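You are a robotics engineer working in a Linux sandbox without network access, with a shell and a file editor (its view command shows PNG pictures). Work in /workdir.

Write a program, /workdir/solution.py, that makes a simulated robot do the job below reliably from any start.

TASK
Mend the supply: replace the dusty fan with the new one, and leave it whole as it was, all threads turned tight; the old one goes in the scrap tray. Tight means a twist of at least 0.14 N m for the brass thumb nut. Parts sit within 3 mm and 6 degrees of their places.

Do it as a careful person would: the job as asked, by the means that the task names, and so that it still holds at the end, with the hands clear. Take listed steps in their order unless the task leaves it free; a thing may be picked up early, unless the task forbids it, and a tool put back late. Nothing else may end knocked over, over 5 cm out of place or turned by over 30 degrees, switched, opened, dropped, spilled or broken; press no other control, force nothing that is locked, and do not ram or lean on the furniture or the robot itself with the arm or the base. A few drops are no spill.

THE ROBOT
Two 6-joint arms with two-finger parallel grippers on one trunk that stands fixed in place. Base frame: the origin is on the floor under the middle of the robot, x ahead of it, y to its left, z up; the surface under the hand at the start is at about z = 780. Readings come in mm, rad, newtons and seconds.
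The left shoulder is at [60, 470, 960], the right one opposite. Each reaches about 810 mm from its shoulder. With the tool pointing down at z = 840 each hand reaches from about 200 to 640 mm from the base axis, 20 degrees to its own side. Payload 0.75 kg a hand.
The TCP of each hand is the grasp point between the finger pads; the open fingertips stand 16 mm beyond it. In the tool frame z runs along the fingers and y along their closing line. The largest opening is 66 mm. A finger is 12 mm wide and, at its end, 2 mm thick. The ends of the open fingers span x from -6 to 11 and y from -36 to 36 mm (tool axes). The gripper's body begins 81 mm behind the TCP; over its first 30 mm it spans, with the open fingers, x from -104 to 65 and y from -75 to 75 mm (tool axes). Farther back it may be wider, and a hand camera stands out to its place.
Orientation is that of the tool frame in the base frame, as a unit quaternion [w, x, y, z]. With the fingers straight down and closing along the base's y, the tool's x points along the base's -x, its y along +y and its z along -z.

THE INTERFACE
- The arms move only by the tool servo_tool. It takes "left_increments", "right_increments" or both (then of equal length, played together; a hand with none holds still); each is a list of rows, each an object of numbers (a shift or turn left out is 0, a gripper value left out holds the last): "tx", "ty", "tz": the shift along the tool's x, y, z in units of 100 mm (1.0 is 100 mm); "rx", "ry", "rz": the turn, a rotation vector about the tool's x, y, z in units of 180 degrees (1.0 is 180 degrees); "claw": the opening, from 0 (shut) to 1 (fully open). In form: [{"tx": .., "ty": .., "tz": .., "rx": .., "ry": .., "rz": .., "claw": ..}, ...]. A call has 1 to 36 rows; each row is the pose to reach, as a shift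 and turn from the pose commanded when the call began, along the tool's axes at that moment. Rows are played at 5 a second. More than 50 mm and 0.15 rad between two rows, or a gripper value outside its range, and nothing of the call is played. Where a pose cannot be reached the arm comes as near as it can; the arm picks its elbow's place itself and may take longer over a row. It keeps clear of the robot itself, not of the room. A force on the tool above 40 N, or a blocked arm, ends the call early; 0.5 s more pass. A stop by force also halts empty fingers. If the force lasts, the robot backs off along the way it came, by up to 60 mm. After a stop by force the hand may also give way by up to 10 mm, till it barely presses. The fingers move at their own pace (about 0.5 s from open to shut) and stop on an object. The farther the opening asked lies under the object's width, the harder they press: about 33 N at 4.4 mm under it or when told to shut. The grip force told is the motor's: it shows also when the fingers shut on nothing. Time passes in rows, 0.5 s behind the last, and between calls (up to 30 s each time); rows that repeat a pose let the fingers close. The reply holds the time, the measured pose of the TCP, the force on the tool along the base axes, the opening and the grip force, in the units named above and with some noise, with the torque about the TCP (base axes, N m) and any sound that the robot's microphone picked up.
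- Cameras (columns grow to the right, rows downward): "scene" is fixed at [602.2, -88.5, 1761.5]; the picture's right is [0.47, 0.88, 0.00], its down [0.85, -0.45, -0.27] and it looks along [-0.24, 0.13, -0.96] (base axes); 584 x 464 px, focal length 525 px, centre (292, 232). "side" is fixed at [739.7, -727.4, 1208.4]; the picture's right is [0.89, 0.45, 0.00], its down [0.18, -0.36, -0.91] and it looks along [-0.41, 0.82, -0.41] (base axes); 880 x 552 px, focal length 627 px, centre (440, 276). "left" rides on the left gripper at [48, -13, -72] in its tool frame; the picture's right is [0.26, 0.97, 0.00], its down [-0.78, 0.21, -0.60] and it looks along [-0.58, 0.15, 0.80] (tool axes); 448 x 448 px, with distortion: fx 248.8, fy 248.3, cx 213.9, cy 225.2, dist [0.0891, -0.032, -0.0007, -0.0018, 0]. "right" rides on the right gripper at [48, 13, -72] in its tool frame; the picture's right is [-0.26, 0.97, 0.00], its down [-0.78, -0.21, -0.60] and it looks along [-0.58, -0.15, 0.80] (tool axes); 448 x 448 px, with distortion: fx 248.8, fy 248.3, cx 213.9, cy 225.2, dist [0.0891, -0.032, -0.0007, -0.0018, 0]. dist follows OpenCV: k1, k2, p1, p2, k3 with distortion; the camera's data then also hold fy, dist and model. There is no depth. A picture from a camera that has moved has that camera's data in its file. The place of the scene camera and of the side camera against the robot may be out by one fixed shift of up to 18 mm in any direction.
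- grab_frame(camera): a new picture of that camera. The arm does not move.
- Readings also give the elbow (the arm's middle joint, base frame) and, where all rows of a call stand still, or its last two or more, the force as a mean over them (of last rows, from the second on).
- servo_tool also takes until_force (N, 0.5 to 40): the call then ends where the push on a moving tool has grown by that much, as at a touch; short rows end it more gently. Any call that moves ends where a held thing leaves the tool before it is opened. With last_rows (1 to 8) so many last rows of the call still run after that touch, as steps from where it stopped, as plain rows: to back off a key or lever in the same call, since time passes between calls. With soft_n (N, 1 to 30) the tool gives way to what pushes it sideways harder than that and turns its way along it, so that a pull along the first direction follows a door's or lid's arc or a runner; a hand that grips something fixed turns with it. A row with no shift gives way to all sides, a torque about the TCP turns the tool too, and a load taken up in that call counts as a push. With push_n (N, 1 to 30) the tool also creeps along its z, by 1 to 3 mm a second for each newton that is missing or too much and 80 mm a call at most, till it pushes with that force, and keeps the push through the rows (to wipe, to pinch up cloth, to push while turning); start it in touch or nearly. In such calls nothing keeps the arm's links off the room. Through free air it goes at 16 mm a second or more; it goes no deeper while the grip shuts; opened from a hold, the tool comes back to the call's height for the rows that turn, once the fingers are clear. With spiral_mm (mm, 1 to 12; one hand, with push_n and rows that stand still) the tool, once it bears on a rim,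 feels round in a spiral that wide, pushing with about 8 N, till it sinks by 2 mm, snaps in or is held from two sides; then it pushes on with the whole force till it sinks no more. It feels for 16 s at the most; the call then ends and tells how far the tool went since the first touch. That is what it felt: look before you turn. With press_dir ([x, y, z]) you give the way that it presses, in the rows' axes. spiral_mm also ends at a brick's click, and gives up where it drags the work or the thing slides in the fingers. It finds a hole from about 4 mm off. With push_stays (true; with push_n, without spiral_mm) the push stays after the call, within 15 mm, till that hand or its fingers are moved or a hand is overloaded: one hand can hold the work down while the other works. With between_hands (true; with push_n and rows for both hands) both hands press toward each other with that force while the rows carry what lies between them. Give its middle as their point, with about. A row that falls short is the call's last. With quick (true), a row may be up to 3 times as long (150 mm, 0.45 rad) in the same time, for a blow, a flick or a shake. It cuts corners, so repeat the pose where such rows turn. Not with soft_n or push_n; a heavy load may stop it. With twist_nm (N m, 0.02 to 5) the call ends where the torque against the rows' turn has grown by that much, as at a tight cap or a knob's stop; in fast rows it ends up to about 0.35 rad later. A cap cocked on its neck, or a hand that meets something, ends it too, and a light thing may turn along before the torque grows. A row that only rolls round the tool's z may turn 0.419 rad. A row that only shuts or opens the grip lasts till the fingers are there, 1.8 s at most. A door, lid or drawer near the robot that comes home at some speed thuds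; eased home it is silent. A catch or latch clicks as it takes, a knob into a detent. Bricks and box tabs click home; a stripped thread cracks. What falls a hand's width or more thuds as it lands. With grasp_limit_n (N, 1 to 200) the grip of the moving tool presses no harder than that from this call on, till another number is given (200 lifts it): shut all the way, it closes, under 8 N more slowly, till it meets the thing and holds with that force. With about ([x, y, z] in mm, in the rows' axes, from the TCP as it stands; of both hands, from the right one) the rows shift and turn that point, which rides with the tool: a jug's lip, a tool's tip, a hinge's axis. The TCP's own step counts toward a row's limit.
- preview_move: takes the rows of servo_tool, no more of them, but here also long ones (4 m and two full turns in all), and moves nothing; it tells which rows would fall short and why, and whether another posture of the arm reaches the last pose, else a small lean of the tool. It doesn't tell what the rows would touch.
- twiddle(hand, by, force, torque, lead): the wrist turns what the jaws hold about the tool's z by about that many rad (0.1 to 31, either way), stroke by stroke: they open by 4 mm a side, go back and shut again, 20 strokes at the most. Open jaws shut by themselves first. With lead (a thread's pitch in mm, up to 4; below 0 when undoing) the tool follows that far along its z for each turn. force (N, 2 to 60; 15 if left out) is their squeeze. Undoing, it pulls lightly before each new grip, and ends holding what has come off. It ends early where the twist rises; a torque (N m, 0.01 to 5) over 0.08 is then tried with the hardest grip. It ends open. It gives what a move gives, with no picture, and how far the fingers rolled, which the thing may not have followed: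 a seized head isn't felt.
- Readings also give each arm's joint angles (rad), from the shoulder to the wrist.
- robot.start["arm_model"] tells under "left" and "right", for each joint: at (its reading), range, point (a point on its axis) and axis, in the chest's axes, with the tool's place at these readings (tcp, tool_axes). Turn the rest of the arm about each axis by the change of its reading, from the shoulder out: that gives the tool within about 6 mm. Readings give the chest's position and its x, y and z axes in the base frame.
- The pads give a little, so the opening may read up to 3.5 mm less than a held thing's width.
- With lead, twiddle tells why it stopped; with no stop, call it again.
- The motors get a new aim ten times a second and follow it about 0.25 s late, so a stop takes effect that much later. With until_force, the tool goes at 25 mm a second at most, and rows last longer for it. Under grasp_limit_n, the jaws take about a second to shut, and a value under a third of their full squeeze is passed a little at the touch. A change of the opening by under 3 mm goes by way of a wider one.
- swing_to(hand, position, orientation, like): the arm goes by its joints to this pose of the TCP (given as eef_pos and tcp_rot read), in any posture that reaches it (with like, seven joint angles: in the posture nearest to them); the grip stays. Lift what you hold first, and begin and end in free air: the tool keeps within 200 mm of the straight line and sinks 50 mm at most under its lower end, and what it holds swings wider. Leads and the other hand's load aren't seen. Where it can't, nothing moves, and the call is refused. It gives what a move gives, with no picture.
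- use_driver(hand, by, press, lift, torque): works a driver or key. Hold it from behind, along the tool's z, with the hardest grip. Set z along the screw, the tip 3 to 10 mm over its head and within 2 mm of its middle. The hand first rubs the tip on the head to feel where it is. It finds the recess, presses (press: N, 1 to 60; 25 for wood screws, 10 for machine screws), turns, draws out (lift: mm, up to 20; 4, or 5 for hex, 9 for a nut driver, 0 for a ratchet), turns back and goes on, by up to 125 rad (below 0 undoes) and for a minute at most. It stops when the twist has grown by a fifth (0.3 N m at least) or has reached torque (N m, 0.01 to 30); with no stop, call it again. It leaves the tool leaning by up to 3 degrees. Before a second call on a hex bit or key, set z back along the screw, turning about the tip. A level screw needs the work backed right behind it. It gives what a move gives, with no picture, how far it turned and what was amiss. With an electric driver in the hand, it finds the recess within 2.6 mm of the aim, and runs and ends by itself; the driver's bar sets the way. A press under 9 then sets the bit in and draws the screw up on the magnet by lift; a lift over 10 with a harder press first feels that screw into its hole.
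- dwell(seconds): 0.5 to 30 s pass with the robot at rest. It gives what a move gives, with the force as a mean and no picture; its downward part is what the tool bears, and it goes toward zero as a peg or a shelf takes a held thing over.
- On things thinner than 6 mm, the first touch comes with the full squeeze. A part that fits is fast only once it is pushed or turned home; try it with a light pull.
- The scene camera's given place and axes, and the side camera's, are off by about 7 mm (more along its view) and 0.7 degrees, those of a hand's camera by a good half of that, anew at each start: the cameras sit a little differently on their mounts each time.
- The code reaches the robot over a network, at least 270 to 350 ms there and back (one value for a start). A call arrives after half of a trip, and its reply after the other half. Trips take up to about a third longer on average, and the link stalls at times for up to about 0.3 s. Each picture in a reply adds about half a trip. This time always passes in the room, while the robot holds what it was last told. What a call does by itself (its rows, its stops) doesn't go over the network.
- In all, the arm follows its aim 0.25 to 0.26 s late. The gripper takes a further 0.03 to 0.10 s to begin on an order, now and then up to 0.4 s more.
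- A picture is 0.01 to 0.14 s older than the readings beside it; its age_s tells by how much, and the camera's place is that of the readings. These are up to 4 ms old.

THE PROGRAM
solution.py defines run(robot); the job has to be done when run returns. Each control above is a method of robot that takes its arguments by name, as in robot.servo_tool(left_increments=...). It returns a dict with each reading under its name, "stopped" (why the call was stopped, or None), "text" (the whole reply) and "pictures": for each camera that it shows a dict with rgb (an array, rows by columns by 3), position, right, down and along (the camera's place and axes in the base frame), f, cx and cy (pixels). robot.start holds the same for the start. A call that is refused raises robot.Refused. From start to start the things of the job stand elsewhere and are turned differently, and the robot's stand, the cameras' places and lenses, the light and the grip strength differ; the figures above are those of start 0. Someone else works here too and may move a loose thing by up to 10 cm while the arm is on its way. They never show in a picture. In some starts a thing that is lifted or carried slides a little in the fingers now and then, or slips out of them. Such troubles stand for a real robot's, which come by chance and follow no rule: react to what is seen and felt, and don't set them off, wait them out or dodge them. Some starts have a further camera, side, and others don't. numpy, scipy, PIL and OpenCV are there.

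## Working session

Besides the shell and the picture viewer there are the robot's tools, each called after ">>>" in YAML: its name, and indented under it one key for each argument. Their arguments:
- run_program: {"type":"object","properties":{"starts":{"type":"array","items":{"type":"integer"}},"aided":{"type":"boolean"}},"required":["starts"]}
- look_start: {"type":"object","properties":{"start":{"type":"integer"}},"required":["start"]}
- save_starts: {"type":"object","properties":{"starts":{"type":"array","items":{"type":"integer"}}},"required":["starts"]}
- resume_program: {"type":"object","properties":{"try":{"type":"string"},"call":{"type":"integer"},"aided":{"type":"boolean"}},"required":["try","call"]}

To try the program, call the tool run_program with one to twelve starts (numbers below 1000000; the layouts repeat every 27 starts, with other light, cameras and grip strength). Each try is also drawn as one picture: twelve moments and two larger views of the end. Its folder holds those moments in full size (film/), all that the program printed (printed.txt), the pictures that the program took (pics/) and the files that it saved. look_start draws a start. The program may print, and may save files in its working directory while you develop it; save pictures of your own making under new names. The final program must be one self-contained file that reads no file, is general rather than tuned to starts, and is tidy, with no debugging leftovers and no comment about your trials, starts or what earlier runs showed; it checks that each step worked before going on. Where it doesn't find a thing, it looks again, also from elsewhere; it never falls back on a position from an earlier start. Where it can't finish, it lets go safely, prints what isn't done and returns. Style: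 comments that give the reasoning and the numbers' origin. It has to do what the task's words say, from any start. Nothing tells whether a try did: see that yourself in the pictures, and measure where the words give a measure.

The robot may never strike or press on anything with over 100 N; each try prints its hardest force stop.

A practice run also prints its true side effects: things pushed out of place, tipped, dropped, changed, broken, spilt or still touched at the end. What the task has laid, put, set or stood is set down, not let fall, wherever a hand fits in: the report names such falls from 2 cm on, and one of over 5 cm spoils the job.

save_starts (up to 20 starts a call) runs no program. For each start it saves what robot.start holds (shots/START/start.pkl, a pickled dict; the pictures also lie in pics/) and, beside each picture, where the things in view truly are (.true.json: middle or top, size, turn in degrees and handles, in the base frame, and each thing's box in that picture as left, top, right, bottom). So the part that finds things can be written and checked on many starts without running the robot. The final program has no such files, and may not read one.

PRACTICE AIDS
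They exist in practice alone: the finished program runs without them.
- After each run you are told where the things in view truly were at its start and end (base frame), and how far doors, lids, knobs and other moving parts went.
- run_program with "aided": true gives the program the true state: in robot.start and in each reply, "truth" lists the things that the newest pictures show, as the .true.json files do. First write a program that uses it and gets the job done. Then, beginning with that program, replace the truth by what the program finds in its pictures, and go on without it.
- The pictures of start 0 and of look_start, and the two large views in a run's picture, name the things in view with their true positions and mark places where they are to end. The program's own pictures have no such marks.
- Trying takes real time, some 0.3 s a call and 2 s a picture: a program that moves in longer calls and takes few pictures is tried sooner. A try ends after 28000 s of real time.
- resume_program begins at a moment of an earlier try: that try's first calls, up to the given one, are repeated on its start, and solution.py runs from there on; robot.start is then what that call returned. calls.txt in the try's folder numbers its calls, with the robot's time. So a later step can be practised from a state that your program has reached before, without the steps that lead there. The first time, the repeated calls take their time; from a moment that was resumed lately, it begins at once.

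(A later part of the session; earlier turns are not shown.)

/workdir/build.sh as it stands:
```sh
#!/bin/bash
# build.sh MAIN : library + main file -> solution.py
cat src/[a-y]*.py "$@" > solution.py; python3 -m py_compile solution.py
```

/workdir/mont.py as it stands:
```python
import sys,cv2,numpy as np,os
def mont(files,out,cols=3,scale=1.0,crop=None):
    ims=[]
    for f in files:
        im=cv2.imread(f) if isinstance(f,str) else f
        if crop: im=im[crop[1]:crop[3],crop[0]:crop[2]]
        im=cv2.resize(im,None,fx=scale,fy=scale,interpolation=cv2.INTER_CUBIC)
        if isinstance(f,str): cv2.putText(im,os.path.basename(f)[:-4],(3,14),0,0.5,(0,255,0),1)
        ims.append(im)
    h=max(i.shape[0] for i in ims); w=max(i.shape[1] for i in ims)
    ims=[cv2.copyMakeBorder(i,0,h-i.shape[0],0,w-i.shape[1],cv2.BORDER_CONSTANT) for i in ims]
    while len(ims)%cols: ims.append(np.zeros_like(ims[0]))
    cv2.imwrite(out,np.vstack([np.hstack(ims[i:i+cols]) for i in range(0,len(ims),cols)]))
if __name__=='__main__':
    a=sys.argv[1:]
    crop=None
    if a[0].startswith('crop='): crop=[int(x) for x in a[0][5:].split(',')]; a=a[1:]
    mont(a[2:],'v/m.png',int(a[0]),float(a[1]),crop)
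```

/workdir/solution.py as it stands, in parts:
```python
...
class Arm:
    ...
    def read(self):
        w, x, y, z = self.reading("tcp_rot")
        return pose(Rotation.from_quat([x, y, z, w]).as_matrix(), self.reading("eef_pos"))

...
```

```bash
cd /workdir && sed -i '1i CREEPERS=(476,349)' exp/e7.py && ./build.sh exp/common2.py exp/e7.py && python3 -c "import ast;ast.parse(open('solution.py').read())"
```

```text
(no output)
```

>>> run_program:
  starts: [0,2,8,10]
  aided: true

```text
start 0: the program ran to its end; ended at 627 s after 452 calls; force stops 1, the hardest at 45 N; side effects: none; picture: runs/009_start0/film.png
truly, at the start (base frame, mm): power supply middle [368.0, -54.0, 822.0], turned -134.0 degrees; new fan middle [567.0, 233.0, 790.0], turned -159.0 degrees; fan guard middle [351.0, -72.0, 853.0], turned -134.0 degrees; brass thumb nut middle [350.0, -43.0, 864.0], turned -134.0 degrees; brass thumb nut middle [351.0, -100.0, 864.0], turned -134.0 degrees; dusty fan middle [351.0, -72.0, 840.0], turned -134.0 degrees; scrap top [492.0, -252.0, 784.0], turned -71.0 degrees; scrap tray middle [492.0, -252.0, 794.0], turned -71.0 degrees
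truly, at the end (base frame, mm): power supply middle [363.0, -64.0, 822.0], turned -135.0 degrees; new fan middle [567.0, 233.0, 790.0], turned -159.0 degrees; fan guard middle [338.0, -270.0, 783.0], turned -136.0 degrees; brass thumb nut middle [455.0, -116.0, 787.0], turned -66.0 degrees; brass thumb nut middle [368.0, -199.0, 787.0], turned -68.0 degrees; dusty fan middle [369.0, -340.0, 790.0], turned -135.0 degrees; scrap top [492.0, -252.0, 784.0], turned -71.0 degrees; scrap tray middle [492.0, -252.0, 794.0], turned -71.0 degrees
truly, parts that move: test key slides from 0 (shut) to 2 (open) mm: -0 at the start, -0 to -0 on the way, -0 at the end
', [347.0, -81.0, 867.0], -135.0, 1)]
  look 422 4.21 [-1.34 -1.57  0.11] err [-2.51  0.42 -1.  ]
   TRUTH [('upply', [363.0, -64.0, 822.0], -135.0, 0), ('y fan', [345.0, -82.0, 881.0], -135.0, 1)]
     d [-0.62  0.15 -2.06  1.33 -0.81 -0.01] [  2. -29.   2.   0. -15.   2.]
  look 424 4.17 [-0.15  0.21 -0.09] err [-2.59  0.42 -1.  ]
     d [ 0.93  0.36 -0.38  0.44 -0.57 -0.47] [  2. -30.  16.   1. -21.   5.]
  look 426 4.21 [ 0.05 -0.13  0.04] err [-2.74  0.21 -1.08]
     d [-0.23  3.13 -0.53  0.88 -0.83 -0.06] [  3. -29.  14.  -1. -13.  11.]
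  look 428 4.23 [ 0.07 -0.13  0.01] err [-2.67  0.13 -1.08]
     d [ 0.04  3.4  -0.8   0.96 -0.83 -0.05] [  7. -27.  13.  -1. -18.   8.]
  look 430 4.23 [0.03 0.08 0.  ] err [-2.73  0.13 -1.08]
     d [ 0.17  3.48 -1.04  0.95 -0.83 -0.05] [  7. -27.  13.  -1. -18.   8.]
  look 432 4.23 [-0.16 -0.13 -0.03] err [-2.6   0.16 -1.03]
     d [ 1.22  3.45 -0.77  1.08 -0.82 -0.08] [  5. -25.   9.  -1. -19.   5.]
pressed 433 589.6 [344.  -86.8 885.7] F [-2.5 -3.6 12. ] M [ 0.48 -0.14  0.04] gap 48.8 32.4 None ['stops so far: 1, the hardest at 45 N']
  look 434 4.2 [0.11 0.21 0.07] err [-2.53  0.14 -1.03]
TRIAL dusty (0, 0, 0) before [3.33 1.52 3.77] 0.1 after [ 3.27  1.02 -0.46] 0.1
   TRUTH [('upply', [363.0, -64.0, 822.0], -135.0, 0), ('y fan', [343.0, -85.0, 875.0], -135.0, 1)]
  look 436 4.21 [ 0.17 -0.28  0.  ] err [-2.58  0.04 -1.14]
   TRUTH [('upply', [363.0, -64.0, 822.0], -135.0, 0), ('y fan', [341.0, -86.0, 881.0], -135.0, 2)]
over table 441 601.7 [-0.6  -1.4   1.69  0.02  0.36 -0.01] F [0.7 1.3 3.9] M [-0.05  0.23  0.  ] gap 48.8 32.2 None ['stops so far: 1, the hardest at 45 N']
   TRUTH [('guard', [338.0, -270.0, 783.0], -136.0, 0), ('b nut', [455.0, -116.0, 787.0], -66.0, 0), ('b nut', [368.0, -199.0, 787.0], -68.0, 0), ('y fan', [369.0, -341.0, 806.0], -135.0, 2)]
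on table 443 604.5 [-0.4   0.4   2.29  0.02  0.37  0.46] F [2.  0.6 9.5] M [ 0.21  0.26 -0.04] gap 48.8 32.6 None ['stops so far: 1, the hardest at 45 N']
   TRUTH [('guard', [338.0, -270.0, 783.0], -136.0, 0), ('b nut', [455.0, -116.0, 787.0], -66.0, 0), ('b nut', [368.0, -199.0, 787.0], -68.0, 0), ('y fan', [369.0, -339.0, 791.0], -135.0, 2)]
   TRUTH [('guard', [338.0, -270.0, 783.0], -136.0, 0), ('b nut', [455.0, -116.0, 787.0], -66.0, 0), ('b nut', [368.0, -199.0, 787.0], -68.0, 0), ('y fan', [369.0, -340.0, 790.0], -135.0, 0)]
  look 449 4.23 [-0.17  0.16 -0.09] err [-2.58  0.22 -1.05]
  look 452 3.58 [-1.06 -0.04 -0.04] err [-3.01  0.36 -0.71]

start 2: the program ran to its end; ended at 523 s after 355 calls; force stops 0; side effects: none; picture: runs/009_start2/film.png
truly, at the start (base frame, mm): power supply middle [441.0, 145.0, 822.0], turned -108.0 degrees; new fan middle [601.0, 99.0, 790.0], turned 79.0 degrees; fan guard middle [433.0, 121.0, 853.0], turned -108.0 degrees; brass thumb nut middle [420.0, 146.0, 864.0], turned -108.0 degrees; brass thumb nut middle [446.0, 96.0, 864.0], turned -108.0 degrees; dusty fan middle [433.0, 121.0, 840.0], turned -108.0 degrees; scrap top [513.0, -25.0, 784.0], turned -89.0 degrees; scrap tray middle [513.0, -25.0, 794.0], turned -89.0 degrees
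truly, at the end (base frame, mm): power supply middle [440.0, 145.0, 822.0], turned -108.0 degrees; new fan middle [601.0, 99.0, 790.0], turned 79.0 degrees; fan guard middle [353.0, 237.0, 783.0], turned -109.0 degrees; brass thumb nut middle [331.0, 164.0, 787.0], turned -42.0 degrees; brass thumb nut middle [372.0, 19.0, 787.0], turned -45.0 degrees; dusty fan middle [481.0, 277.0, 790.0], turned -109.0 degrees; scrap top [513.0, -25.0, 784.0], turned -89.0 degrees; scrap tray middle [513.0, -25.0, 794.0], turned -89.0 degrees

TRIAL dusty (-1, 0, 0) before [-0.43  0.82  5.27] 0.0 after [ 0.71  1.75 -1.44] 0.1
   TRUTH [('upply', [440.0, 145.0, 822.0], -108.0, 0), ('y fan', [433.0, 121.0, 874.0], -108.0, 1)]
  look 326 4.18 [-0.53 -0.01  0.02] err [-3.58  4.41 -2.23]
   TRUTH [('upply', [440.0, 145.0, 822.0], -108.0, 0), ('y fan', [433.0, 120.0, 882.0], -108.0, 1)]
     d [-1.15  1.74 -3.4   0.31 -0.08  0.06] [  2. -25.  -0.  -5.  -4.   5.]
  look 328 4.2 [ 0.13 -0.15  0.04] err [-3.65  4.52 -2.17]
     d [-1.02 -1.02 -2.03 -0.32 -0.51 -0.27] [-2.  8.  1. -1.  1.  1.]
  look 330 4.06 [-0.17 -0.03  0.03] err [-3.64  4.43 -2.22]
     d [-0.79 -0.95 -1.34 -0.46 -0.43 -0.12] [ 3.  6. -0.  2. -5. -5.]
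  look 332 4.13 [ 0.01 -0.01 -0.07] err [-3.69  4.42 -2.26]
     d [-0.77 -0.85 -1.19 -0.44 -0.38 -0.08] [ 5.  6.  1.  2. -5. -5.]
  look 334 4.28 [ 0.07  0.1  -0.  ] err [-3.64  4.55 -2.08]
     d [-0.8  -0.55 -0.64 -0.58 -0.56 -0.09] [ 5.  4.  1.  2. -5.  4.]
  look 336 4.14 [ 0.03 -0.16 -0.  ] err [-3.88  4.53 -2.17]
     d [-0.37 -0.91  0.4  -0.58 -0.59 -0.1 ] [ 4.  4. -2.  2.  5.  4.]
pressed 337 493.4 [429.7  122.3  878.02] F [-3.7  3.6  2.5] M [0.1  0.16 0.01] gap 48.7 32.8 None []
  look 338 4.1 [0.03 0.01 0.14] err [-3.62  4.46 -2.13]
TRIAL dusty (0, 0, 0) before [-0.98  0.05  2.6 ] 0.1 after [ 0.78  0.21 -7.04] -0.0
   TRUTH [('upply', [440.0, 145.0, 822.0], -108.0, 0), ('y fan', [432.0, 121.0, 869.0], -108.0, 1)]
  look 340 4.16 [ 0.02  0.42 -0.08] err [-3.5   4.53 -2.21]
   TRUTH [('upply', [440.0, 145.0, 822.0], -108.0, 0), ('y fan', [432.0, 122.0, 882.0], -107.0, 1)]
over table 345 504.8 [-1.3  -1.7   0.58 -0.6  -0.12 -0.14] F [-3.   1.1  1.8] M [ 0.11 -0.04 -0.05] gap 48.7 32.3 None []
   TRUTH [('guard', [353.0, 237.0, 783.0], -109.0, 0), ('b nut', [331.0, 164.0, 787.0], -42.0, 0), ('b nut', [372.0, 19.0, 787.0], -45.0, 0), ('y fan', [479.0, 278.0, 804.0], -109.0, 2)]
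on table 347 507.5 [ 1.   -2.    3.28 -0.36 -0.06 -0.01] F [-6.5  2.9  5.3] M [ 0.19  0.14 -0.03] gap 48.7 32.6 None []
   TRUTH [('guard', [353.0, 237.0, 783.0], -109.0, 0), ('b nut', [331.0, 164.0, 787.0], -42.0, 0), ('b nut', [372.0, 19.0, 787.0], -45.0, 0), ('y fan', [482.0, 277.0, 791.0], -109.0, 2)]
   TRUTH [('guard', [353.0, 237.0, 783.0], -109.0, 0), ('b nut', [331.0, 164.0, 787.0], -42.0, 0), ('b nut', [372.0, 19.0, 787.0], -45.0, 0), ('y fan', [481.0, 277.0, 790.0], -109.0, 0)]
  look 353 4.21 [-0.19 -0.48 -0.11] err [-3.47  3.9  -2.37]
  look 355 3.88 [-2.37 -0.13  0.38] err [-3.67  4.26 -0.93]

start 8: the program ran to its end; ended at 189 s after 77 calls; force stops 0; side effects: none; picture: runs/009_start8/film.png
truly, at the start (base frame, mm): power supply middle [476.0, -70.0, 822.0], turned -112.0 degrees; new fan middle [541.0, 159.0, 790.0], turned -41.0 degrees; fan guard middle [467.0, -93.0, 853.0], turned -112.0 degrees; brass thumb nut middle [456.0, -67.0, 864.0], turned -112.0 degrees; brass thumb nut middle [478.0, -119.0, 864.0], turned -112.0 degrees; dusty fan middle [467.0, -93.0, 840.0], turned -112.0 degrees; scrap top [504.0, -255.0, 784.0], turned -73.0 degrees; scrap tray middle [504.0, -255.0, 794.0], turned -73.0 degrees
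truly, at the end (base frame, mm): power supply middle [475.0, -70.0, 822.0], turned -111.0 degrees; new fan middle [541.0, 159.0, 790.0], turned -41.0 degrees; fan guard middle [466.0, -94.0, 853.0], turned -111.0 degrees; brass thumb nut middle [455.0, -68.0, 864.0], turned -111.0 degrees; brass thumb nut middle [478.0, -119.0, 864.0], turned -111.0 degrees; dusty fan middle [466.0, -94.0, 840.0], turned -111.0 degrees; scrap top [504.0, -255.0, 784.0], turned -73.0 degrees; scrap tray middle [504.0, -255.0, 794.0], turned -73.0 degrees
  1.  2.] 1.3 [ 0.  0. -3.  0.  0.  2.] 5.2 off [ -2. -12. -12.   2.   1.  -9.] [-6.1 -4.9 -0.1]
CREEP j 3 15 dq [ 0.  2. 14.  1. -9.  3.] 1.2 [  0.   0.  16.   1. -11.   5.] 5.1 off [ -2. -12.  -1.   1.  12. -14.] [11.8 12.1  3.2]
CREEP j 3 0 dq [0. 0. 0. 0. 0. 0.] 1.3 [0. 0. 1. 0. 0. 2.] 5.1 off [ -2. -12.  -1.   1.  12. -16.] [ 9.7 10.2  2.5]
CREEP j 3 -8 dq [ 2.  2. -5.  0. 11.  0.] 1.3 [ 2.  4. -8.  0. 12.  0.] 5.1 off [ -4. -16.   0.   1.   0. -16.] [-8.4 -6.8 -1. ]
CREEP j 3 8 dq [  0.   0.  12.   0. -14.  -2.] 1.3 [  0.   0.  14.   0. -14.  -2.] 5.1 off [ -4. -12.  -6.   1.  14. -14.] [10.   9.9  3.3]
CREEP j 3 0 dq [0. 0. 0. 0. 0. 2.] 1.3 [ 0. -2.  1.  2.  0.  4.] 5.1 off [ -4. -10.  -1.  -1.  14. -18.] [10.2  9.8  3.1]
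CREEP j 5 -4 dq [ 0.  0.  2.  0. -5. -6.] 1.3 [ 0.  0.  2.  0. -7. -6.] 5.2 off [ -4. -12.  -3.  -1.   3. -12.] [3.6 3.4 2.2]
CREEP j 5 4 dq [0. 0. 2. 0. 0. 0.] 1.2 [0. 0. 2. 0. 0. 0.] 5.2 off [ -4. -12.  -5.  -1.   4. -12.] [1.8 2.9 1.8]
CREEP j 5 -8 dq [ -2.   2.   0.   0.  -7. -12.] 1.2 [ -2.   2.   1.   0.  -7. -12.] 5.1 off [ -2. -14.  -6.  -1.  -1.   0.] [3.  2.1 1.1]
CREEP j 5 8 dq [0. 0. 2. 0. 2. 4.] 1.3 [0. 0. 0. 0. 2. 4.] 5.1 off [ -2. -12.  -6.  -1.   6.  -4.] [-3.1 -3.   0.5]
CREEP j 5 -12 dq [ 0.  0.  0.  0. -9. -2.] 1.3 [  0.   2.   0.   0. -10.  -2.] 5.2 off [ -2. -14.  -6.  -1.  -2.  -2.] [-4.  -3.4  1.4]
CREEP j 5 12 dq [ 0.  0.  4.  0.  0. -2.] 1.3 [ 0.  0.  6.  0.  1. -2.] 5.2 off [ -2. -12. -12.  -1.  11.   0.] [4.  2.7 1.3]
CREEP j 5 0 dq [ 0.  0.  0.  0. -7.  0.] 1.2 [ 0.  0.  1.  0. -7.  0.] 5.1 off [ -2. -12. -13.  -1.   7.   0.] [-0.1  1.6  0.3]
CREEP j 1 -2 dq [0. 0. 0. 0. 0. 0.] 1.3 [-2.  0.  0.  0.  0.  0.] 5.1 off [ -0. -12. -13.  -1.   7.   0.] [ 0.2 -0.4  0.1]
CREEP j 1 2 dq [0. 0. 0. 0. 0. 0.] 1.3 [0. 0. 0. 0. 0. 0.] 5.2 off [  2. -12. -13.  -1.   7.   0.] [-4.2 -3.8  0.2]
CREEP j 1 -3 dq [ 0.  1. -1.  0.  0. -2.] 1.2 [-2.  1.  0.  0.  2. -3.] 5.1 off [ -1. -13. -13.  -1.   5.   3.] [-8.5 -5.2  0. ]
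CREEP j 1 3 dq [ 0.  0.  0.  0. -2.  0.] 1.3 [ 0.  0.  0.  0. -3.  0.] 5.1 off [  3. -12. -13.  -1.   8.   3.] [3.3 3.4 0.5]
CREEP j 1 -5 dq [-1.  0.  0.  0.  3.  1.] 1.2 [-3.  0. -1.  0.  5.  1.] 5.1 off [ -2. -12. -12.  -1.   3.   2.] [-8.8 -8.  -0.6]
CREEP j 1 5 dq [ 2.  0. -4.  2.  5.  2.] 1.2 [ 3.  2. -6.  2.  7.  2.] 5.1 off [  2. -14.  -6.  -3.  -4.   0.] [-9.9 -9.2 -0.2]
CREEP j 1 0 dq [ 0.  0. -1.  0.  0. -2.] 1.3 [ 0.  2. -1.  0.  0. -2.] 5.2 off [  0. -14.  -5.  -3.  -4.   2.] [-5.9 -5.9  0.6]

start 10: the program ran to its end; ended at 187 s after 77 calls; force stops 0; side effects: ps old is still touched; picture: runs/009_start10/film.png
truly, at the start (base frame, mm): power supply middle [349.0, -3.0, 822.0], turned -119.0 degrees; new fan middle [474.0, 136.0, 790.0], turned -46.0 degrees; fan guard middle [337.0, -25.0, 853.0], turned -119.0 degrees; brass thumb nut middle [329.0, 2.0, 864.0], turned -119.0 degrees; brass thumb nut middle [345.0, -52.0, 864.0], turned -119.0 degrees; dusty fan middle [337.0, -25.0, 840.0], turned -119.0 degrees; scrap top [375.0, -220.0, 784.0], turned -96.0 degrees; scrap tray middle [375.0, -220.0, 794.0], turned -96.0 degrees
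truly, at the end (base frame, mm): power supply middle [347.0, -6.0, 822.0], turned -118.0 degrees; new fan middle [474.0, 136.0, 790.0], turned -46.0 degrees; fan guard middle [336.0, -28.0, 853.0], turned -118.0 degrees; brass thumb nut middle [327.0, -1.0, 864.0], turned -118.0 degrees; brass thumb nut middle [344.0, -55.0, 864.0], turned -118.0 degrees; dusty fan middle [336.0, -28.0, 840.0], turned -118.0 degrees; scrap top [375.0, -220.0, 784.0], turned -96.0 degrees; scrap tray middle [375.0, -220.0, 794.0], turned -96.0 degrees
11.   1.  -4.  19.  -2.] [5.5 8.1 0.7]
CREEP j 3 -15 dq [ 0.  0. -2.  0.  6.  0.] 1.3 [ 0.  1. -3.  0.  7.  0.] 5.2 off [ -1. -13. -12.  -4.  12.  -2.] [ 0.1 -0.9 -3.2]
CREEP j 3 15 dq [ 0. -1.  5. -2. -5.  4.] 1.2 [ 0. -3.  7. -2. -7.  4.] 5.1 off [-1. -9.  8. -2. 19. -6.] [ 9.3 15.8  3.1]
CREEP j 3 0 dq [ 0.  0. -2.  0.  7. -2.] 1.2 [ 0.  0.  0.  0.  6. -2.] 5.1 off [ -1. -12.   0.  -2.  13.  -4.] [ 8.4 13.6  3.4]
CREEP j 3 -8 dq [ 0.  0. -4.  0.  7.  0.] 1.2 [ 0.  0. -4.  0.  7.  0.] 5.1 off [ -1. -12.  -4.  -2.   6.  -4.] [-0.5 -0.7 -0.4]
CREEP j 3 8 dq [ 0.  0.  2. -2. -2.  0.] 1.3 [ 0.  0.  4.  0. -4.  0.] 5.1 off [ -1. -12.   4.  -2.  10.  -4.] [ 6.9 11.5  3.1]
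CREEP j 3 0 dq [0. 0. 0. 0. 0. 0.] 1.3 [0. 0. 0. 0. 0. 0.] 5.1 off [ -1. -12.   0.  -2.  10.  -4.] [1.  2.4 0.6]
CREEP j 5 -4 dq [  0.   0.   7.   0. -10.  -2.] 1.3 [  0.   0.   7.   0. -10.  -2.] 5.1 off [ -1. -12.  -7.  -2.   6.  -2.] [1.8 3.  0.7]
CREEP j 5 4 dq [0. 0. 0. 0. 0. 0.] 1.3 [ 0.  0.  0.  0. -2.  0.] 5.1 off [ -1. -12.  -7.  -2.   6.  -2.] [1.1 2.6 1.2]
CREEP j 5 -8 dq [ 0.  0.  0.  0. -5.  0.] 1.3 [ 0.  0.  0.  0. -5.  0.] 5.1 off [ -1. -12.  -7.  -2.  -3.  -2.] [-0.2 -0.6  1.4]
CREEP j 5 8 dq [0. 0. 0. 0. 7. 0.] 1.3 [ 0.  2. -2.  0.  8.  0.] 5.2 off [ -1. -14.  -5.  -2.  -0.  -2.] [-4.1 -7.2 -0.4]
CREEP j 5 -12 dq [ 0.  0.  0.  0. -8.  0.] 1.2 [ 0.  0.  0. -2. -8.  0.] 5.0 off [ -1. -12.  -5.   0.  -4.  -2.] [-1.5 -1.6  1.3]
CREEP j 5 12 dq [0. 0. 2. 0. 3. 0.] 1.3 [0. 0. 2. 0. 3. 0.] 5.1 off [ -1. -12.  -7.   0.   9.  -2.] [1.8 3.2 0.4]
CREEP j 5 0 dq [0. 0. 0. 0. 0. 0.] 1.3 [0. 0. 0. 0. 0. 0.] 5.1 off [ -1. -12.  -7.   0.  -0.  -2.] [-0.9 -0.5 -0.3]
CREEP j 1 -2 dq [ 0.  1.  0.  0.  0. -2.] 1.3 [ 0.  1. -2.  0.  2. -2.] 5.2 off [ -2. -13.  -5.   0.  -2.  -0.] [-3.1 -4.9 -0.3]
CREEP j 1 2 dq [0. 0. 2. 0. 0. 0.] 1.2 [ 0.  0.  2.  0. -4.  0.] 5.1 off [  2. -12.  -7.   0.   2.  -0.] [1.3 2.9 0.9]
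CREEP j 1 -3 dq [0. 0. 0. 0. 0. 0.] 1.2 [0. 0. 1. 2. 0. 0.] 5.1 off [ -3. -12.  -8.  -2.   2.  -0.] [0.  2.  0.6]
CREEP j 1 3 dq [0. 0. 0. 0. 0. 0.] 1.3 [ 0.  0.  0.  0.  0. -1.] 5.1 off [  3. -12.  -8.  -2.   2.   1.] [1.8 1.  0.4]
CREEP j 1 -5 dq [ 0.  0.  0.  0.  0. -4.] 1.2 [ 0.  0. -1.  0.  0. -4.] 5.1 off [ -5. -12.  -7.  -2.   2.   5.] [-1.7 -2.4  0.5]
CREEP j 1 5 dq [0. 0. 1. 0. 0. 4.] 1.2 [0. 0. 1. 0. 0. 5.] 5.1 off [  5. -12.  -8.  -2.   2.  -0.] [3.7 3.9 0.8]
CREEP j 1 0 dq [0. 0. 0. 0. 0. 0.] 1.2 [ 0.  0.  2.  0. -1.  0.] 5.1 off [ -0. -12. -10.  -2.   3.  -0.] [2.6 3.8 1.9]
```

```bash
cd /workdir; grep -h -A1 -E "^(swung|held|GRIP|TRIAL|lifted|gripped|on table)" runs/009_start0/printed.txt | grep -v -E "look|^--" | cut -c1-230; grep -n "stop" runs/009_start0/calls.txt | head
```

```text
swung 1 1.9 [ 0.   -0.5  -3.9   0.46  0.92 -0.11] F [ 7.2 -2.5  3.6] M [0.1  0.24 0.01] gap 66.0 0.0 None []
held 2 3.8 [-0.6  -0.2  -4.4   0.46  1.03 -0.11] F [ 7.8 -3.7  3.6] M [0.11 0.2  0.02] gap 66.0 0.0 None []
swung 3 5.0 [-0.3  -0.3  -0.9  -0.34  0.23 -0.11] F [0.  0.4 3. ] M [ 0.    0.2  -0.01] gap 66.0 0.0 None []
held 4 6.8 [-0.2  -0.4  -1.7  -0.34  0.23 -0.11] F [-0.2  0.4  4. ] M [-0.07  0.23  0.  ] gap 66.0 0.0 None []
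True
GRIP [  4.28 -18.5   48.08] -11.917298673792526
   TRUTH [('b nut', [350.0, -43.0, 868.0], -59.0, 0), ('b nut', [351.0, -100.0, 864.0], -134.0, 0)]
lifted 89 135.7 [349.8  -46.2  881.18] F [ 4.8  8.  -8.1] M [ 0.32 -0.13 -0.03] gap 19.1 15.4 None []
lifted 91 138.3 [349.7  -47.9  900.01] F [ 1.7  0.7 -6. ] M [ 0.15 -0.2  -0.01] gap 19.1 15.2 None []
TRIAL nut (2.5, 0, 0) before [ 2.77 -0.3   4.53] 0.1 after [ 5.72 -1.94 -9.34] 0.3
   TRUTH [('upply', [367.0, -54.0, 822.0], -134.0, 0), ('b nut', [342.0, -48.0, 867.0], -63.0, 50), ('b nut', [350.0, -100.0, 864.0], -134.0, 0)]
TRIAL nut (0, 1.6, 0) before [ 2.7   2.73 -2.29] 0.1 after [ 4.09  0.94 -9.25] 0.3
   TRUTH [('upply', [367.0, -54.0, 822.0], -134.0, 0), ('b nut', [344.0, -49.0, 868.0], -62.0, 53), ('b nut', [350.0, -100.0, 864.0], -134.0, 0)]
TRIAL nut (-1, 0, 0) before [-2.06  0.16  0.36] 0.0 after [-5.09  1.23 -9.53] -0.1
   TRUTH [('upply', [367.0, -54.0, 822.0], -134.0, 0), ('b nut', [353.0, -41.0, 871.0], -66.0, 21), ('b nut', [350.0, -100.0, 864.0], -134.0, 0)]
TRIAL nut (0, 0, 0) before [ 1.16  0.78 -3.33] -0.2 after [ 0.4   1.97 -9.79] -0.4
   TRUTH [('upply', [367.0, -54.0, 822.0], -134.0, 0), ('b nut', [349.0, -46.0, 872.0], -66.0, 20), ('b nut', [351.0, -100.0, 864.0], -134.0, 0)]
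on table 147 204.3 [-3.2  -0.3   2.33 -0.39  0.48  0.61] F [-1.1 -0.2 17.9] M [-0.08  0.17  0.14] gap 17.7 5.4 None []
   TRUTH [('guard', [350.0, -72.0, 853.0], -134.0, 0), ('b nut', [455.0, -120.0, 797.0], -66.0, 18), ('b nut', [351.0, -100.0, 864.0], -134.0, 0), ('y fan', [350.0, -72.0, 840.0], -134.0, 0)]
GRIP [43.27 18.4  39.99] -15.220933175135654
   TRUTH [('b nut', [455.0, -116.0, 787.0], -66.0, 0), ('b nut', [350.0, -104.0, 868.0], -69.0, 0)]
lifted 236 351.6 [ 348.5  -107.5   875.29] F [ 0.9  0.4 -6.9] M [ 0.22 -0.1   0.02] gap 19.1 14.5 None []
lifted 238 354.3 [ 347.9  -108.    896.03] F [-0.1  2.1 -7.3] M [ 0.26 -0.11  0.03] gap 19.1 14.8 None []
on table 246 364.1 [-1.6   0.6  11.05  0.17 -0.06  0.47] F [2.4 1.  0.5] M [ 0.21 -0.32  0.03] gap 19.1 14.8 stopped in row 6 (right hand): the force on the tool passed its limit at 45 N (the readings are from after the stop); the
   TRUTH [('guard', [350.0, -77.0, 853.0], -136.0, 0), ('b nut', [455.0, -116.0, 787.0], -66.0, 0), ('b nut', [368.0, -199.0, 789.0], -68.0, 1), ('y fan', [350.0, -77.0, 840.0], -136.0, 0)]
gripped 258 390.4 [350.5  -79.7  866.18] F [2.8 4.8 1.6] M [-0.21  0.05  0.05] gap 48.8 32.7 None ['stops so far: 1, the hardest at 45 N']
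GRIP [25.56  1.38 36.23] 89.93974532803196
   TRUTH [('upply', [368.0, -59.0, 822.0], -136.0, 0), ('guard', [349.0, -77.0, 854.0], -136.0, 0)]
lifted 260 393.4 [350.8  -79.7  872.53] F [11.7 15.7 -4.2] M [-0.07  0.17 -0.02] gap 48.8 32.2 None ['stops so far: 1, the hardest at 45 N']
lifted 262 396.6 [349.3  -82.2  885.63] F [ 0.3  0.9 -6.9] M [ 0.14 -0.2   0.02] gap 48.8 32.3 None ['stops so far: 1, the hardest at 45 N']
TRIAL guard (2.5, 0, 0) before [5.81 0.75 4.06] 0.3 after [ 7.55  0.32 -3.33] 0.2
   TRUTH [('upply', [367.0, -59.0, 822.0], -136.0, 0), ('guard', [344.0, -84.0, 866.0], -136.0, 7)]
TRIAL guard (0, 1.6, 0) before [1.54 1.87 2.33] 0.2 after [ 1.42  2.21 -0.79] 0.1
   TRUTH [('upply', [367.0, -59.0, 822.0], -136.0, 0), ('guard', [349.0, -81.0, 868.0], -136.0, 0)]
TRIAL guard (0, 0, 3) before [2.37 0.01 3.07] 3.3 after [ 3.41 -0.2  -0.9 ] 3.2
   TRUTH [('upply', [367.0, -59.0, 822.0], -136.0, 0), ('guard', [346.0, -80.0, 868.0], -133.0, 0)]
TRIAL guard (-1, 0, 0) before [0.59 0.7  2.68] 0.2 after [-0.21 -0.07 -9.21] 0.0
   TRUTH [('upply', [367.0, -59.0, 822.0], -136.0, 0), ('guard', [349.0, -78.0, 860.0], -136.0, 1)]
TRIAL guard (0, 0, 0) before [ 1.94 -0.36  3.1 ] 0.1 after [ 2.68 -0.64 -0.88] 0.1
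   TRUTH [('upply', [367.0, -59.0, 822.0], -136.0, 0), ('guard', [347.0, -79.0, 868.0], -136.0, 0)]
on table 340 481.7 [-0.8  -0.7   3.13 -0.02  0.26  0.25] F [ 1.  -0.2  5.8] M [-0.01  0.17 -0.03] gap 48.8 32.5 None ['stops so far: 1, the hardest at 45 N']
   TRUTH [('guard', [338.0, -270.0, 785.0], -136.0, 1), ('b nut', [455.0, -116.0, 787.0], -66.0, 0), ('b nut', [368.0, -199.0, 787.0], -68.0, 0), ('y fan', [349.0, -78.0, 840.0], -136.0, 0)]
gripped 361 509.1 [347.7  -80.8  851.49] F [-1.7 -1.7  0.5] M [ 0.17 -0.2  -0.02] gap 48.8 33.1 None ['stops so far: 1, the hardest at 45 N']
GRIP [25.69  0.02 21.23] 90.37932880927005
   TRUTH [('upply', [366.0, -61.0, 822.0], -136.0, 0), ('y fan', [347.0, -79.0, 841.0], -136.0, 0)]
lifted 363 512.1 [347.8  -81.9  858.43] F [10.9 11.9 -5.5] M [ 0.15 -0.07 -0.07] gap 48.8 32.6 None ['stops so far: 1, the hardest at 45 N']
lifted 365 516.8 [347.   -83.4  890.52] F [ 1.8  0.9 -7.4] M [ 0.22 -0.17  0.02] gap 48.8 32.9 None ['stops so far: 1, the hardest at 45 N']
TRIAL dusty (2.5, 0, 0) before [ 4.87 -0.04  3.92] 0.1 after [ 4.81 -0.42 -0.72] 0.1
   TRUTH [('upply', [364.0, -62.0, 822.0], -135.0, 0), ('y fan', [342.0, -83.0, 875.0], -135.0, 0)]
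TRIAL dusty (0, 1.6, 0) before [0.06 2.51 5.76] 0.1 after [ 1.88  0.18 -0.79] 0.0
   TRUTH [('upply', [364.0, -62.0, 822.0], -135.0, 0), ('y fan', [345.0, -81.0, 875.0], -135.0, 1)]
TRIAL dusty (0, 0, 3) before [ 2.61 -0.32  2.63] 3.0 after [ 2.42  0.34 -0.76] 3.1
   TRUTH [('upply', [364.0, -62.0, 822.0], -135.0, 0), ('y fan', [345.0, -82.0, 875.0], -132.0, 0)]
TRIAL dusty (-1, 0, 0) before [1.28 1.17 1.95] 0.0 after [-0.1   0.43 -8.39] -0.0
   TRUTH [('upply', [364.0, -62.0, 822.0], -135.0, 0), ('y fan', [347.0, -81.0, 867.0], -135.0, 1)]
TRIAL dusty (0, 0, 0) before [3.33 1.52 3.77] 0.1 after [ 3.27  1.02 -0.46] 0.1
   TRUTH [('upply', [363.0, -64.0, 822.0], -135.0, 0), ('y fan', [343.0, -85.0, 875.0], -135.0, 1)]
on table 443 604.5 [-0.4   0.4   2.29  0.02  0.37  0.46] F [2.  0.6 9.5] M [ 0.21  0.26 -0.04] gap 48.8 32.6 None ['stops so far: 1, the hardest at 45 N']
   TRUTH [('guard', [338.0, -270.0, 783.0], -136.0, 0), ('b nut', [455.0, -116.0, 787.0], -66.0, 0), ('b nut', [368.0, -199.0, 787.0], -68.0, 0), ('y fan', [369.0, -339.0, 791.0], -135.0, 2)]
```

```bash
cd /workdir && grep -h -A1 -E "^(swung|held|GRIP|TRIAL|lifted|gripped|on table)" runs/009_start2/printed.txt | grep -v -E "look|^--" | cut -c1-230; grep -h CREEP runs/009_start8/printed.txt | head -20 | cut -c1-170
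```

```text
swung 1 2.1 [-0.1   0.9  -4.2  -0.46  1.15  0.  ] F [8.1 3.3 2.1] M [ 0.02  0.26 -0.05] gap 66.0 0.0 None []
held 2 3.9 [-0.4   0.7  -4.5  -0.46  1.26  0.  ] F [7.3 3.1 2.3] M [ 0.    0.28 -0.03] gap 66.0 0.1 None []
swung 3 5.0 [ -0.9    0.6  -10.     0.57   0.92  -0.23] F [ 0.8 -0.8 -2.3] M [-0.18 -0.18  0.02] gap 66.0 0.0 None []
held 4 6.9 [-0.9   0.6  -9.8   0.57  0.92 -0.23] F [ 0.5 -0.1 -2.3] M [-0.16 -0.19  0.02] gap 66.0 0.1 None []
True
GRIP [  5.37 -19.88  48.04] -129.93761914499586
   TRUTH [('b nut', [420.0, 146.0, 868.0], -31.0, 0), ('b nut', [446.0, 96.0, 864.0], -107.0, 0)]
lifted 73 123.3 [416.   148.   883.54] F [ 4.7 -4.5 -6.4] M [-0.21 -0.19  0.01] gap 19.2 15.8 None []
lifted 75 126.3 [416.3  147.9  901.57] F [ 1.9 -1.  -7.2] M [-0.27 -0.1   0.01] gap 19.2 15.0 None []
TRIAL nut (2.5, 0, 0) before [1.8  0.87 0.12] 0.1 after [ 4.55  4.15 -7.6 ] 0.3
   TRUTH [('upply', [440.0, 145.0, 822.0], -107.0, 0), ('b nut', [423.0, 139.0, 869.0], -32.0, 39), ('b nut', [446.0, 96.0, 864.0], -107.0, 0)]
TRIAL nut (0, 1.6, 0) before [0.84 1.53 1.13] -0.1 after [ 2.93  3.9  -8.77] -0.3
   TRUTH [('upply', [440.0, 145.0, 822.0], -107.0, 0), ('b nut', [423.0, 141.0, 869.0], -33.0, 46), ('b nut', [446.0, 96.0, 864.0], -107.0, 0)]
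TRIAL nut (-1, 0, 0) before [-1.39 -0.98 -1.32] 0.1 after [-2.76  0.21 -9.02] -0.0
   TRUTH [('upply', [440.0, 145.0, 822.0], -108.0, 0), ('b nut', [421.0, 148.0, 872.0], -35.0, 39), ('b nut', [445.0, 96.0, 864.0], -108.0, 0)]
TRIAL nut (0, 0, 0) before [0.07 0.22 3.8 ] 0.1 after [-0.03  0.48 -8.04] 0.1
   TRUTH [('upply', [440.0, 145.0, 822.0], -108.0, 0), ('b nut', [420.0, 146.0, 873.0], -35.0, 40), ('b nut', [445.0, 96.0, 864.0], -108.0, 0)]
on table 135 195.1 [ 1.4   0.    3.01 -0.33 -0.35  0.18] F [-4.2  5.3  5.5] M [ 0.21  0.09 -0.05] gap 17.8 6.6 None []
   TRUTH [('guard', [432.0, 121.0, 853.0], -108.0, 0), ('b nut', [333.0, 159.0, 796.0], -37.0, 39), ('b nut', [445.0, 96.0, 864.0], -108.0, 0), ('y fan', [432.0, 121.0, 840.0], -108.0, 0)]
GRIP [46.31 19.49 49.87] -131.74408731655288
   TRUTH [('b nut', [331.0, 164.0, 787.0], -42.0, 0), ('b nut', [446.0, 96.0, 868.0], -43.0, 1)]
lifted 169 285.7 [443.9   96.1  890.97] F [ 2.  -1.4 -6.2] M [-0.2  -0.16  0.07] gap 18.7 11.6 None []
lifted 171 288.0 [444.    96.   912.58] F [-5.4  6.  -0.8] M [-0.02 -0.17  0.01] gap 18.7 11.9 None []
on table 179 298.3 [ 1.   -0.9   5.32 -0.38 -0.42 -0.28] F [ 2.6 -2.6  9.8] M [ 0.32  0.11 -0.06] gap 18.7 12.0 None []
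   TRUTH [('guard', [432.0, 121.0, 853.0], -108.0, 0), ('b nut', [331.0, 164.0, 787.0], -42.0, 0), ('b nut', [372.0, 19.0, 787.0], -45.0, 1), ('y fan', [432.0, 121.0, 840.0], -108.0, 0)]
gripped 194 323.6 [428.8  123.2  866.42] F [-1.1 -0.3 -0.2] M [-0.29 -0.15  0.  ] gap 49.0 32.6 None []
GRIP [24.99 -1.62 36.66] 89.94753592981391
   TRUTH [('upply', [440.0, 145.0, 822.0], -108.0, 0), ('guard', [432.0, 122.0, 854.0], -107.0, 0)]
lifted 196 326.7 [428.8  123.4  874.16] F [ 4.  -3.5 -6.3] M [-0.21 -0.17  0.02] gap 49.0 32.6 None []
lifted 198 329.6 [430.2  123.3  888.62] F [ 9.5 -8.6 -2.2] M [ 0.09  0.26 -0.02] gap 49.0 32.3 None []
TRIAL guard (2.5, 0, 0) before [ 2.5  -0.04  3.08] 0.0 after [ 2.75  0.97 -0.85] 0.2
   TRUTH [('upply', [440.0, 145.0, 822.0], -108.0, 0), ('guard', [432.0, 119.0, 868.0], -107.0, 0)]
TRIAL guard (0, 1.6, 0) before [-0.41  1.91  4.89] 0.2 after [ 0.69  4.23 -0.75] 0.2
   TRUTH [('upply', [440.0, 145.0, 822.0], -108.0, 0), ('guard', [436.0, 120.0, 868.0], -107.0, 0)]
TRIAL guard (0, 0, 3) before [-0.47 -0.28  2.6 ] 3.0 after [ 0.41 -0.26 -0.69] 3.1
   TRUTH [('upply', [440.0, 145.0, 822.0], -108.0, 0), ('guard', [431.0, 122.0, 868.0], -104.0, 0)]
TRIAL guard (-1, 0, 0) before [-1.41 -0.07  2.73] -0.1 after [ 0.13  0.39 -9.3 ] -0.2
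   TRUTH [('upply', [440.0, 145.0, 822.0], -108.0, 0), ('guard', [432.0, 122.0, 860.0], -108.0, 1)]
TRIAL guard (0, 0, 0) before [-0.16  0.46  4.26] -0.1 after [ 0.12  0.23 -6.6 ] -0.2
   TRUTH [('upply', [440.0, 145.0, 822.0], -108.0, 0), ('guard', [432.0, 122.0, 863.0], -108.0, 0)]
on table 252 394.6 [ 1.6  -0.8   3.32 -0.44 -0.52  0.31] F [-1.3  1.6 10.5] M [ 0.36 -0.05 -0.05] gap 49.0 32.6 None []
   TRUTH [('guard', [353.0, 238.0, 784.0], -109.0, 1), ('b nut', [331.0, 164.0, 787.0], -42.0, 0), ('b nut', [372.0, 19.0, 787.0], -45.0, 0), ('y fan', [432.0, 121.0, 840.0], -108.0, 0)]
gripped 265 414.9 [430.5  122.6  850.36] F [-2.2  2.1  0. ] M [-0.06 -0.24 -0.04] gap 48.7 32.5 None []
GRIP [25.01 -0.26 20.32] 90.14205333210884
   TRUTH [('upply', [440.0, 145.0, 822.0], -108.0, 0), ('y fan', [432.0, 121.0, 840.0], -108.0, 0)]
lifted 267 418.2 [430.7  122.3  860.52] F [-0.1 -0.6 -5.8] M [-0.22 -0.13  0.03] gap 48.7 32.3 None []
lifted 269 422.8 [429.7  122.9  891.41] F [ 2.5 -1.9 -5.6] M [-0.15 -0.23 -0.01] gap 48.7 32.7 None []
TRIAL dusty (2.5, 0, 0) before [2.05 0.47 4.04] -0.1 after [ 1.72  0.79 -6.64] 0.5
   TRUTH [('upply', [440.0, 145.0, 822.0], -108.0, 0), ('y fan', [432.0, 120.0, 869.0], -107.0, 1)]
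TRIAL dusty (0, 1.6, 0) before [-0.12  2.53  4.41] -0.1 after [ 0.3   3.62 -0.46] 0.2
   TRUTH [('upply', [440.0, 145.0, 822.0], -108.0, 0), ('y fan', [435.0, 121.0, 875.0], -108.0, 1)]
TRIAL dusty (0, 0, 3) before [-1.31  0.69  2.82] 3.1 after [-0.01  2.96 -0.86] 3.1
   TRUTH [('upply', [440.0, 145.0, 822.0], -108.0, 0), ('y fan', [435.0, 121.0, 875.0], -105.0, 1)]
TRIAL dusty (-1, 0, 0) before [-0.43  0.82  5.27] 0.0 after [ 0.71  1.75 -1.44] 0.1
   TRUTH [('upply', [440.0, 145.0, 822.0], -108.0, 0), ('y fan', [433.0, 121.0, 874.0], -108.0, 1)]
TRIAL dusty (0, 0, 0) before [-0.98  0.05  2.6 ] 0.1 after [ 0.78  0.21 -7.04] -0.0
   TRUTH [('upply', [440.0, 145.0, 822.0], -108.0, 0), ('y fan', [432.0, 121.0, 869.0], -108.0, 1)]
on table 347 507.5 [ 1.   -2.    3.28 -0.36 -0.06 -0.01] F [-6.5  2.9  5.3] M [ 0.19  0.14 -0.03] gap 48.7 32.6 None []
   TRUTH [('guard', [353.0, 237.0, 783.0], -109.0, 0), ('b nut', [331.0, 164.0, 787.0], -42.0, 0), ('b nut', [372.0, 19.0, 787.0], -45.0, 0), ('y fan', [482.0, 277.0, 791.0], -109.0, 2)]
CREEP j 2 0 dq [  0.   3.  14.   0. -10.   6.] 1.8 [  0.   5.  16.   0. -10.   6.] 5.7 off [-2. -5. -8.  2.  1. -4.] [-0.6 -1.3  2.3]
CREEP j 2 -24 dq [0. 0. 0. 0. 3. 0.] 1.3 [ 0. -2.  0.  0.  3.  0.] 5.2 off [ -2. -22.  -8.   2.  -2.  -4.] [-0.9 -1.3 -2.5]
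CREEP j 2 5 dq [ 0.  9.  2.  0. -7.  0.] 1.2 [ 0.  9.  4.  0. -7.  0.] 5.0 off [ -2.  -4. -12.   2.   5.  -4.] [-0.3  0.1  1.9]
CREEP j 2 -28 dq [ 0.  0. -2.  0.  5.  0.] 1.3 [ 0.  0. -4.  0.  5.  0.] 5.2 off [ -2. -28.  -8.   2.   0.  -4.] [-0.4  0.2 -3.2]
CREEP j 2 -6 dq [ 0.  0.  0.  0. -5.  0.] 1.2 [ 0.  0.  2.  0. -5.  0.] 5.1 off [ -2.  -6. -10.   2.   5.  -4.] [1.5 0.7 2.4]
CREEP j 2 -18 dq [0. 0. 0. 0. 2. 0.] 1.3 [0. 0. 2. 0. 0. 0.] 5.1 off [ -2. -18. -12.   2.   5.  -4.] [4.  3.  0.5]
CREEP j 2 3 dq [0. 7. 0. 0. 0. 0.] 1.3 [ 0.  9. -2.  0.  0.  0.] 5.1 off [ -2.  -6. -10.   2.   5.  -4.] [-7.1 -6.5  1.2]
CREEP j 2 -30 dq [0. 0. 0. 0. 4. 0.] 1.3 [ 0. -2. -2.  0.  5.  0.] 5.2 off [ -2. -28.  -8.   2.   0.  -4.] [-2.9 -1.  -3.6]
CREEP j 2 8 dq [ 0. 17.  0.  0.  0.  0.] 1.3 [ 0. 19. -2.  0.  0.  0.] 5.2 off [ -2. -11.  -6.   2.   0.  -4.] [-9.3 -7.9 -0.2]
CREEP j 2 -12 dq [0. 0. 0. 0. 0. 0.] 1.3 [ 0.  0. -1.  0.  2.  0.] 5.1 off [ -2. -12.  -5.   2.  -2.  -4.] [-6.8 -6.1  0.8]
CREEP j 3 -5 dq [0. 0. 0. 0. 2. 0.] 1.3 [0. 2. 0. 0. 2. 0.] 5.2 off [ -2. -14.  -5.   2.  -4.  -4.] [-7.4 -5.7 -0.7]
CREEP j 3 5 dq [ 0.  0.  1.  0. -2.  0.] 1.2 [ 0.  2.  1.  0. -2.  0.] 5.1 off [ -2. -14.   4.   2.  -2.  -4.] [-2.1 -1.9  2.1]
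CREEP j 3 -10 dq [ 0.  0.  2.  0. -2.  0.] 1.3 [ 0.  0.  0.  0. -3.  0.] 5.1 off [ -2. -12. -10.   2.   1.  -4.] [-4.9 -3.9  0.7]
CREEP j 3 10 dq [0. 0. 7. 0. 0. 1.] 1.3 [0. 1. 7. 0. 0. 3.] 5.1 off [ -2. -13.   3.   2.   1.  -7.] [-1.4 -1.7  1.1]
CREEP j 3 -15 dq [ 0.  0. -1.  0.  1.  2.] 1.3 [ 0.  0. -3.  0.  0.  2.] 5.2 off [ -2. -12. -12.   2.   1.  -9.] [-6.1 -4.9 -0.1]
CREEP j 3 15 dq [ 0.  2. 14.  1. -9.  3.] 1.2 [  0.   0.  16.   1. -11.   5.] 5.1 off [ -2. -12.  -1.   1.  12. -14.] [11.8 12.1  3.2]
CREEP j 3 0 dq [0. 0. 0. 0. 0. 0.] 1.3 [0. 0. 1. 0. 0. 2.] 5.1 off [ -2. -12.  -1.   1.  12. -16.] [ 9.7 10.2  2.5]
CREEP j 3 -8 dq [ 2.  2. -5.  0. 11.  0.] 1.3 [ 2.  4. -8.  0. 12.  0.] 5.1 off [ -4. -16.   0.   1.   0. -16.] [-8.4 -6.8 -1. ]
CREEP j 3 8 dq [  0.   0.  12.   0. -14.  -2.] 1.3 [  0.   0.  14.   0. -14.  -2.] 5.1 off [ -4. -12.  -6.   1.  14. -14.] [10.   9.9  3.3]
CREEP j 3 0 dq [0. 0. 0. 0. 0. 2.] 1.3 [ 0. -2.  1.  2.  0.  4.] 5.1 off [ -4. -10.  -1.  -1.  14. -18.] [10.2  9.8  3.1]
```

View /workdir/runs/009_start0/film.png

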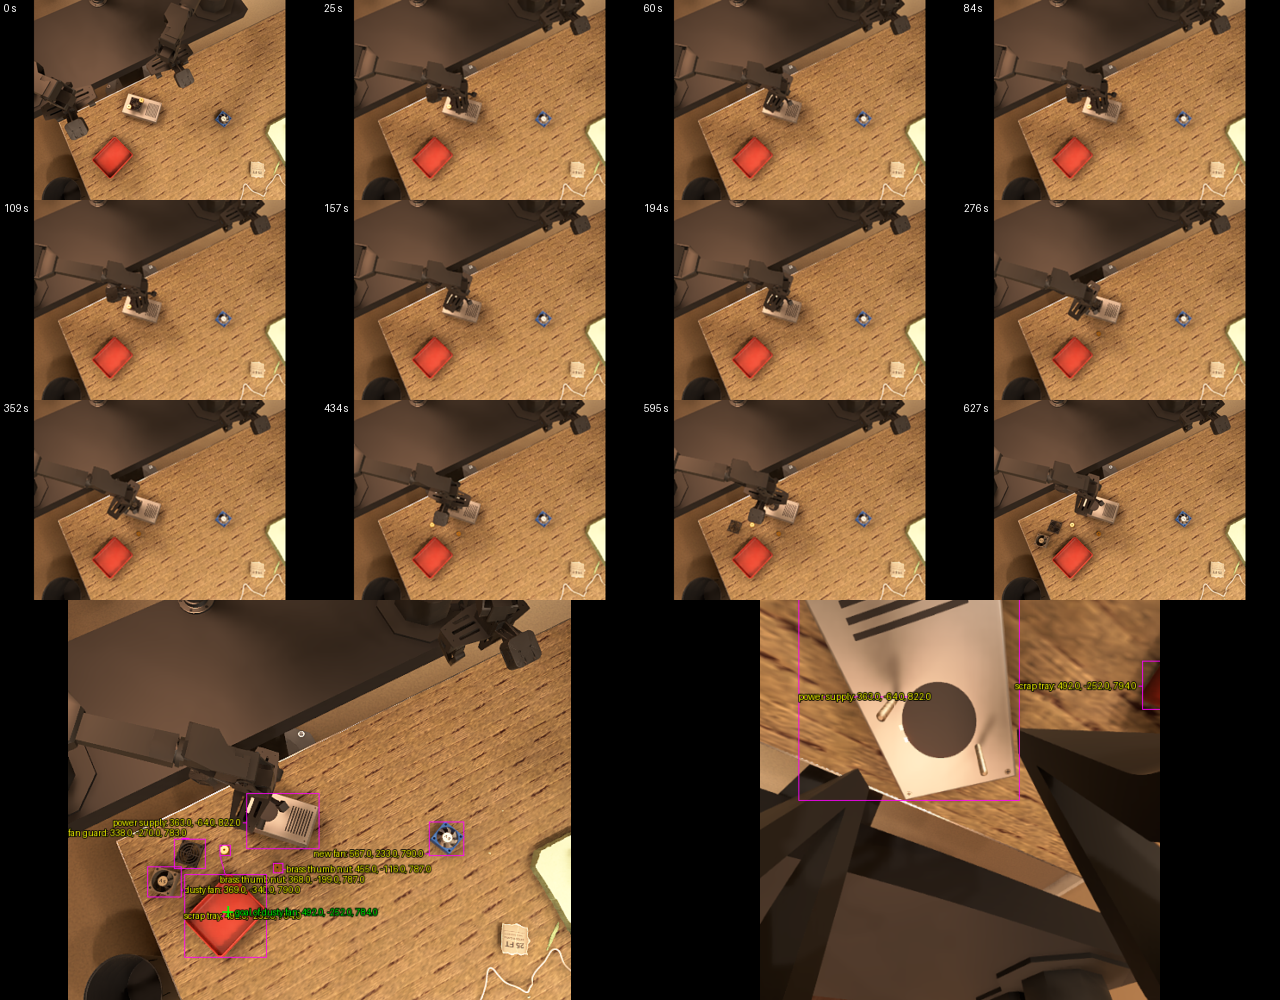

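```bash
cd /workdir && P=runs/009_start2/pics; ls $P | grep left.png | tr '\n' ' ' | cut -c1-1500; python3 mont.py crop=100,100,340,340 3 2 $P/072_left.png $P/076_left.png $P/082_left.png $P/088_left.png $P/090_left.png $P/134_left.png
```

```text
000_left.png 006_left.png 008_left.png 013_left.png 015_left.png 017_left.png 020_left.png 022_left.png 024_left.png 029_left.png 031_left.png 033_left.png 036_left.png 038_left.png 040_left.png 044_left.png 047_left.png 049_left.png 051_left.png 054_left.png 058_left.png 060_left.png 062_left.png 066_left.png 069_left.png 071_left.png 073_left.png 076_left.png 080_left.png 082_left.png 086_left.png 089_left.png 091_left.png 093_left.png 096_left.png 098_left.png 100_left.png 103_left.png 105_left.png 107_left.png 110_left.png 112_left.png 114_left.png 116_left.png 118_left.png 121_left.png 123_left.png 125_left.png 128_left.png 130_left.png 132_left.png 134_left.png 136_left.png 139_left.png 141_left.png 143_left.png 145_left.png 148_left.png 150_left.png 152_left.png 156_left.png 158_left.png 160_left.png 164_left.png 169_left.png 171_left.png 175_left.png 177_left.png 180_left.png 184_left.png 186_left.png 190_left.png 193_left.png 197_left.png 199_left.png 201_left.png 204_left.png 207_left.png 209_left.png 211_left.png 214_left.png 218_left.png 220_left.png 222_left.png 224_left.png 227_left.png 229_left.png 231_left.png 233_left.png 235_left.png 237_left.png 239_left.png 242_left.png 244_left.png 246_left.png 248_left.png 250_left.png 252_left.png 254_left.png 256_left.png 259_left.png 261_left.png 263_left.png 265_left.png 267_left.png 269_left.png 271_left.png 273_left.png 275_left.png 277_left.png 280_left.png 282_left.png 285_left.png 287_left.png 289_left.png 292_l[ WARN:0@0.008] global loadsave.cpp:275 findDecoder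 imread_('runs/009_start2/pics/072_left.png'): can't open/read file: check file path/integrity
Traceback (most recent call last):
  File "/workdir/mont.py", line 18, in <module>
    mont(a[2:],'v/m.png',int(a[0]),float(a[1]),crop)
    ~~~~^^^^^^^^^^^^^^^^^^^^^^^^^^^^^^^^^^^^^^^^^^^^
  File "/workdir/mont.py", line 6, in mont
    if crop: im=im[crop[1]:crop[3],crop[0]:crop[2]]
                ~~^^^^^^^^^^^^^^^^^^^^^^^^^^^^^^^^^
TypeError: 'NoneType' object is not subscriptable
```

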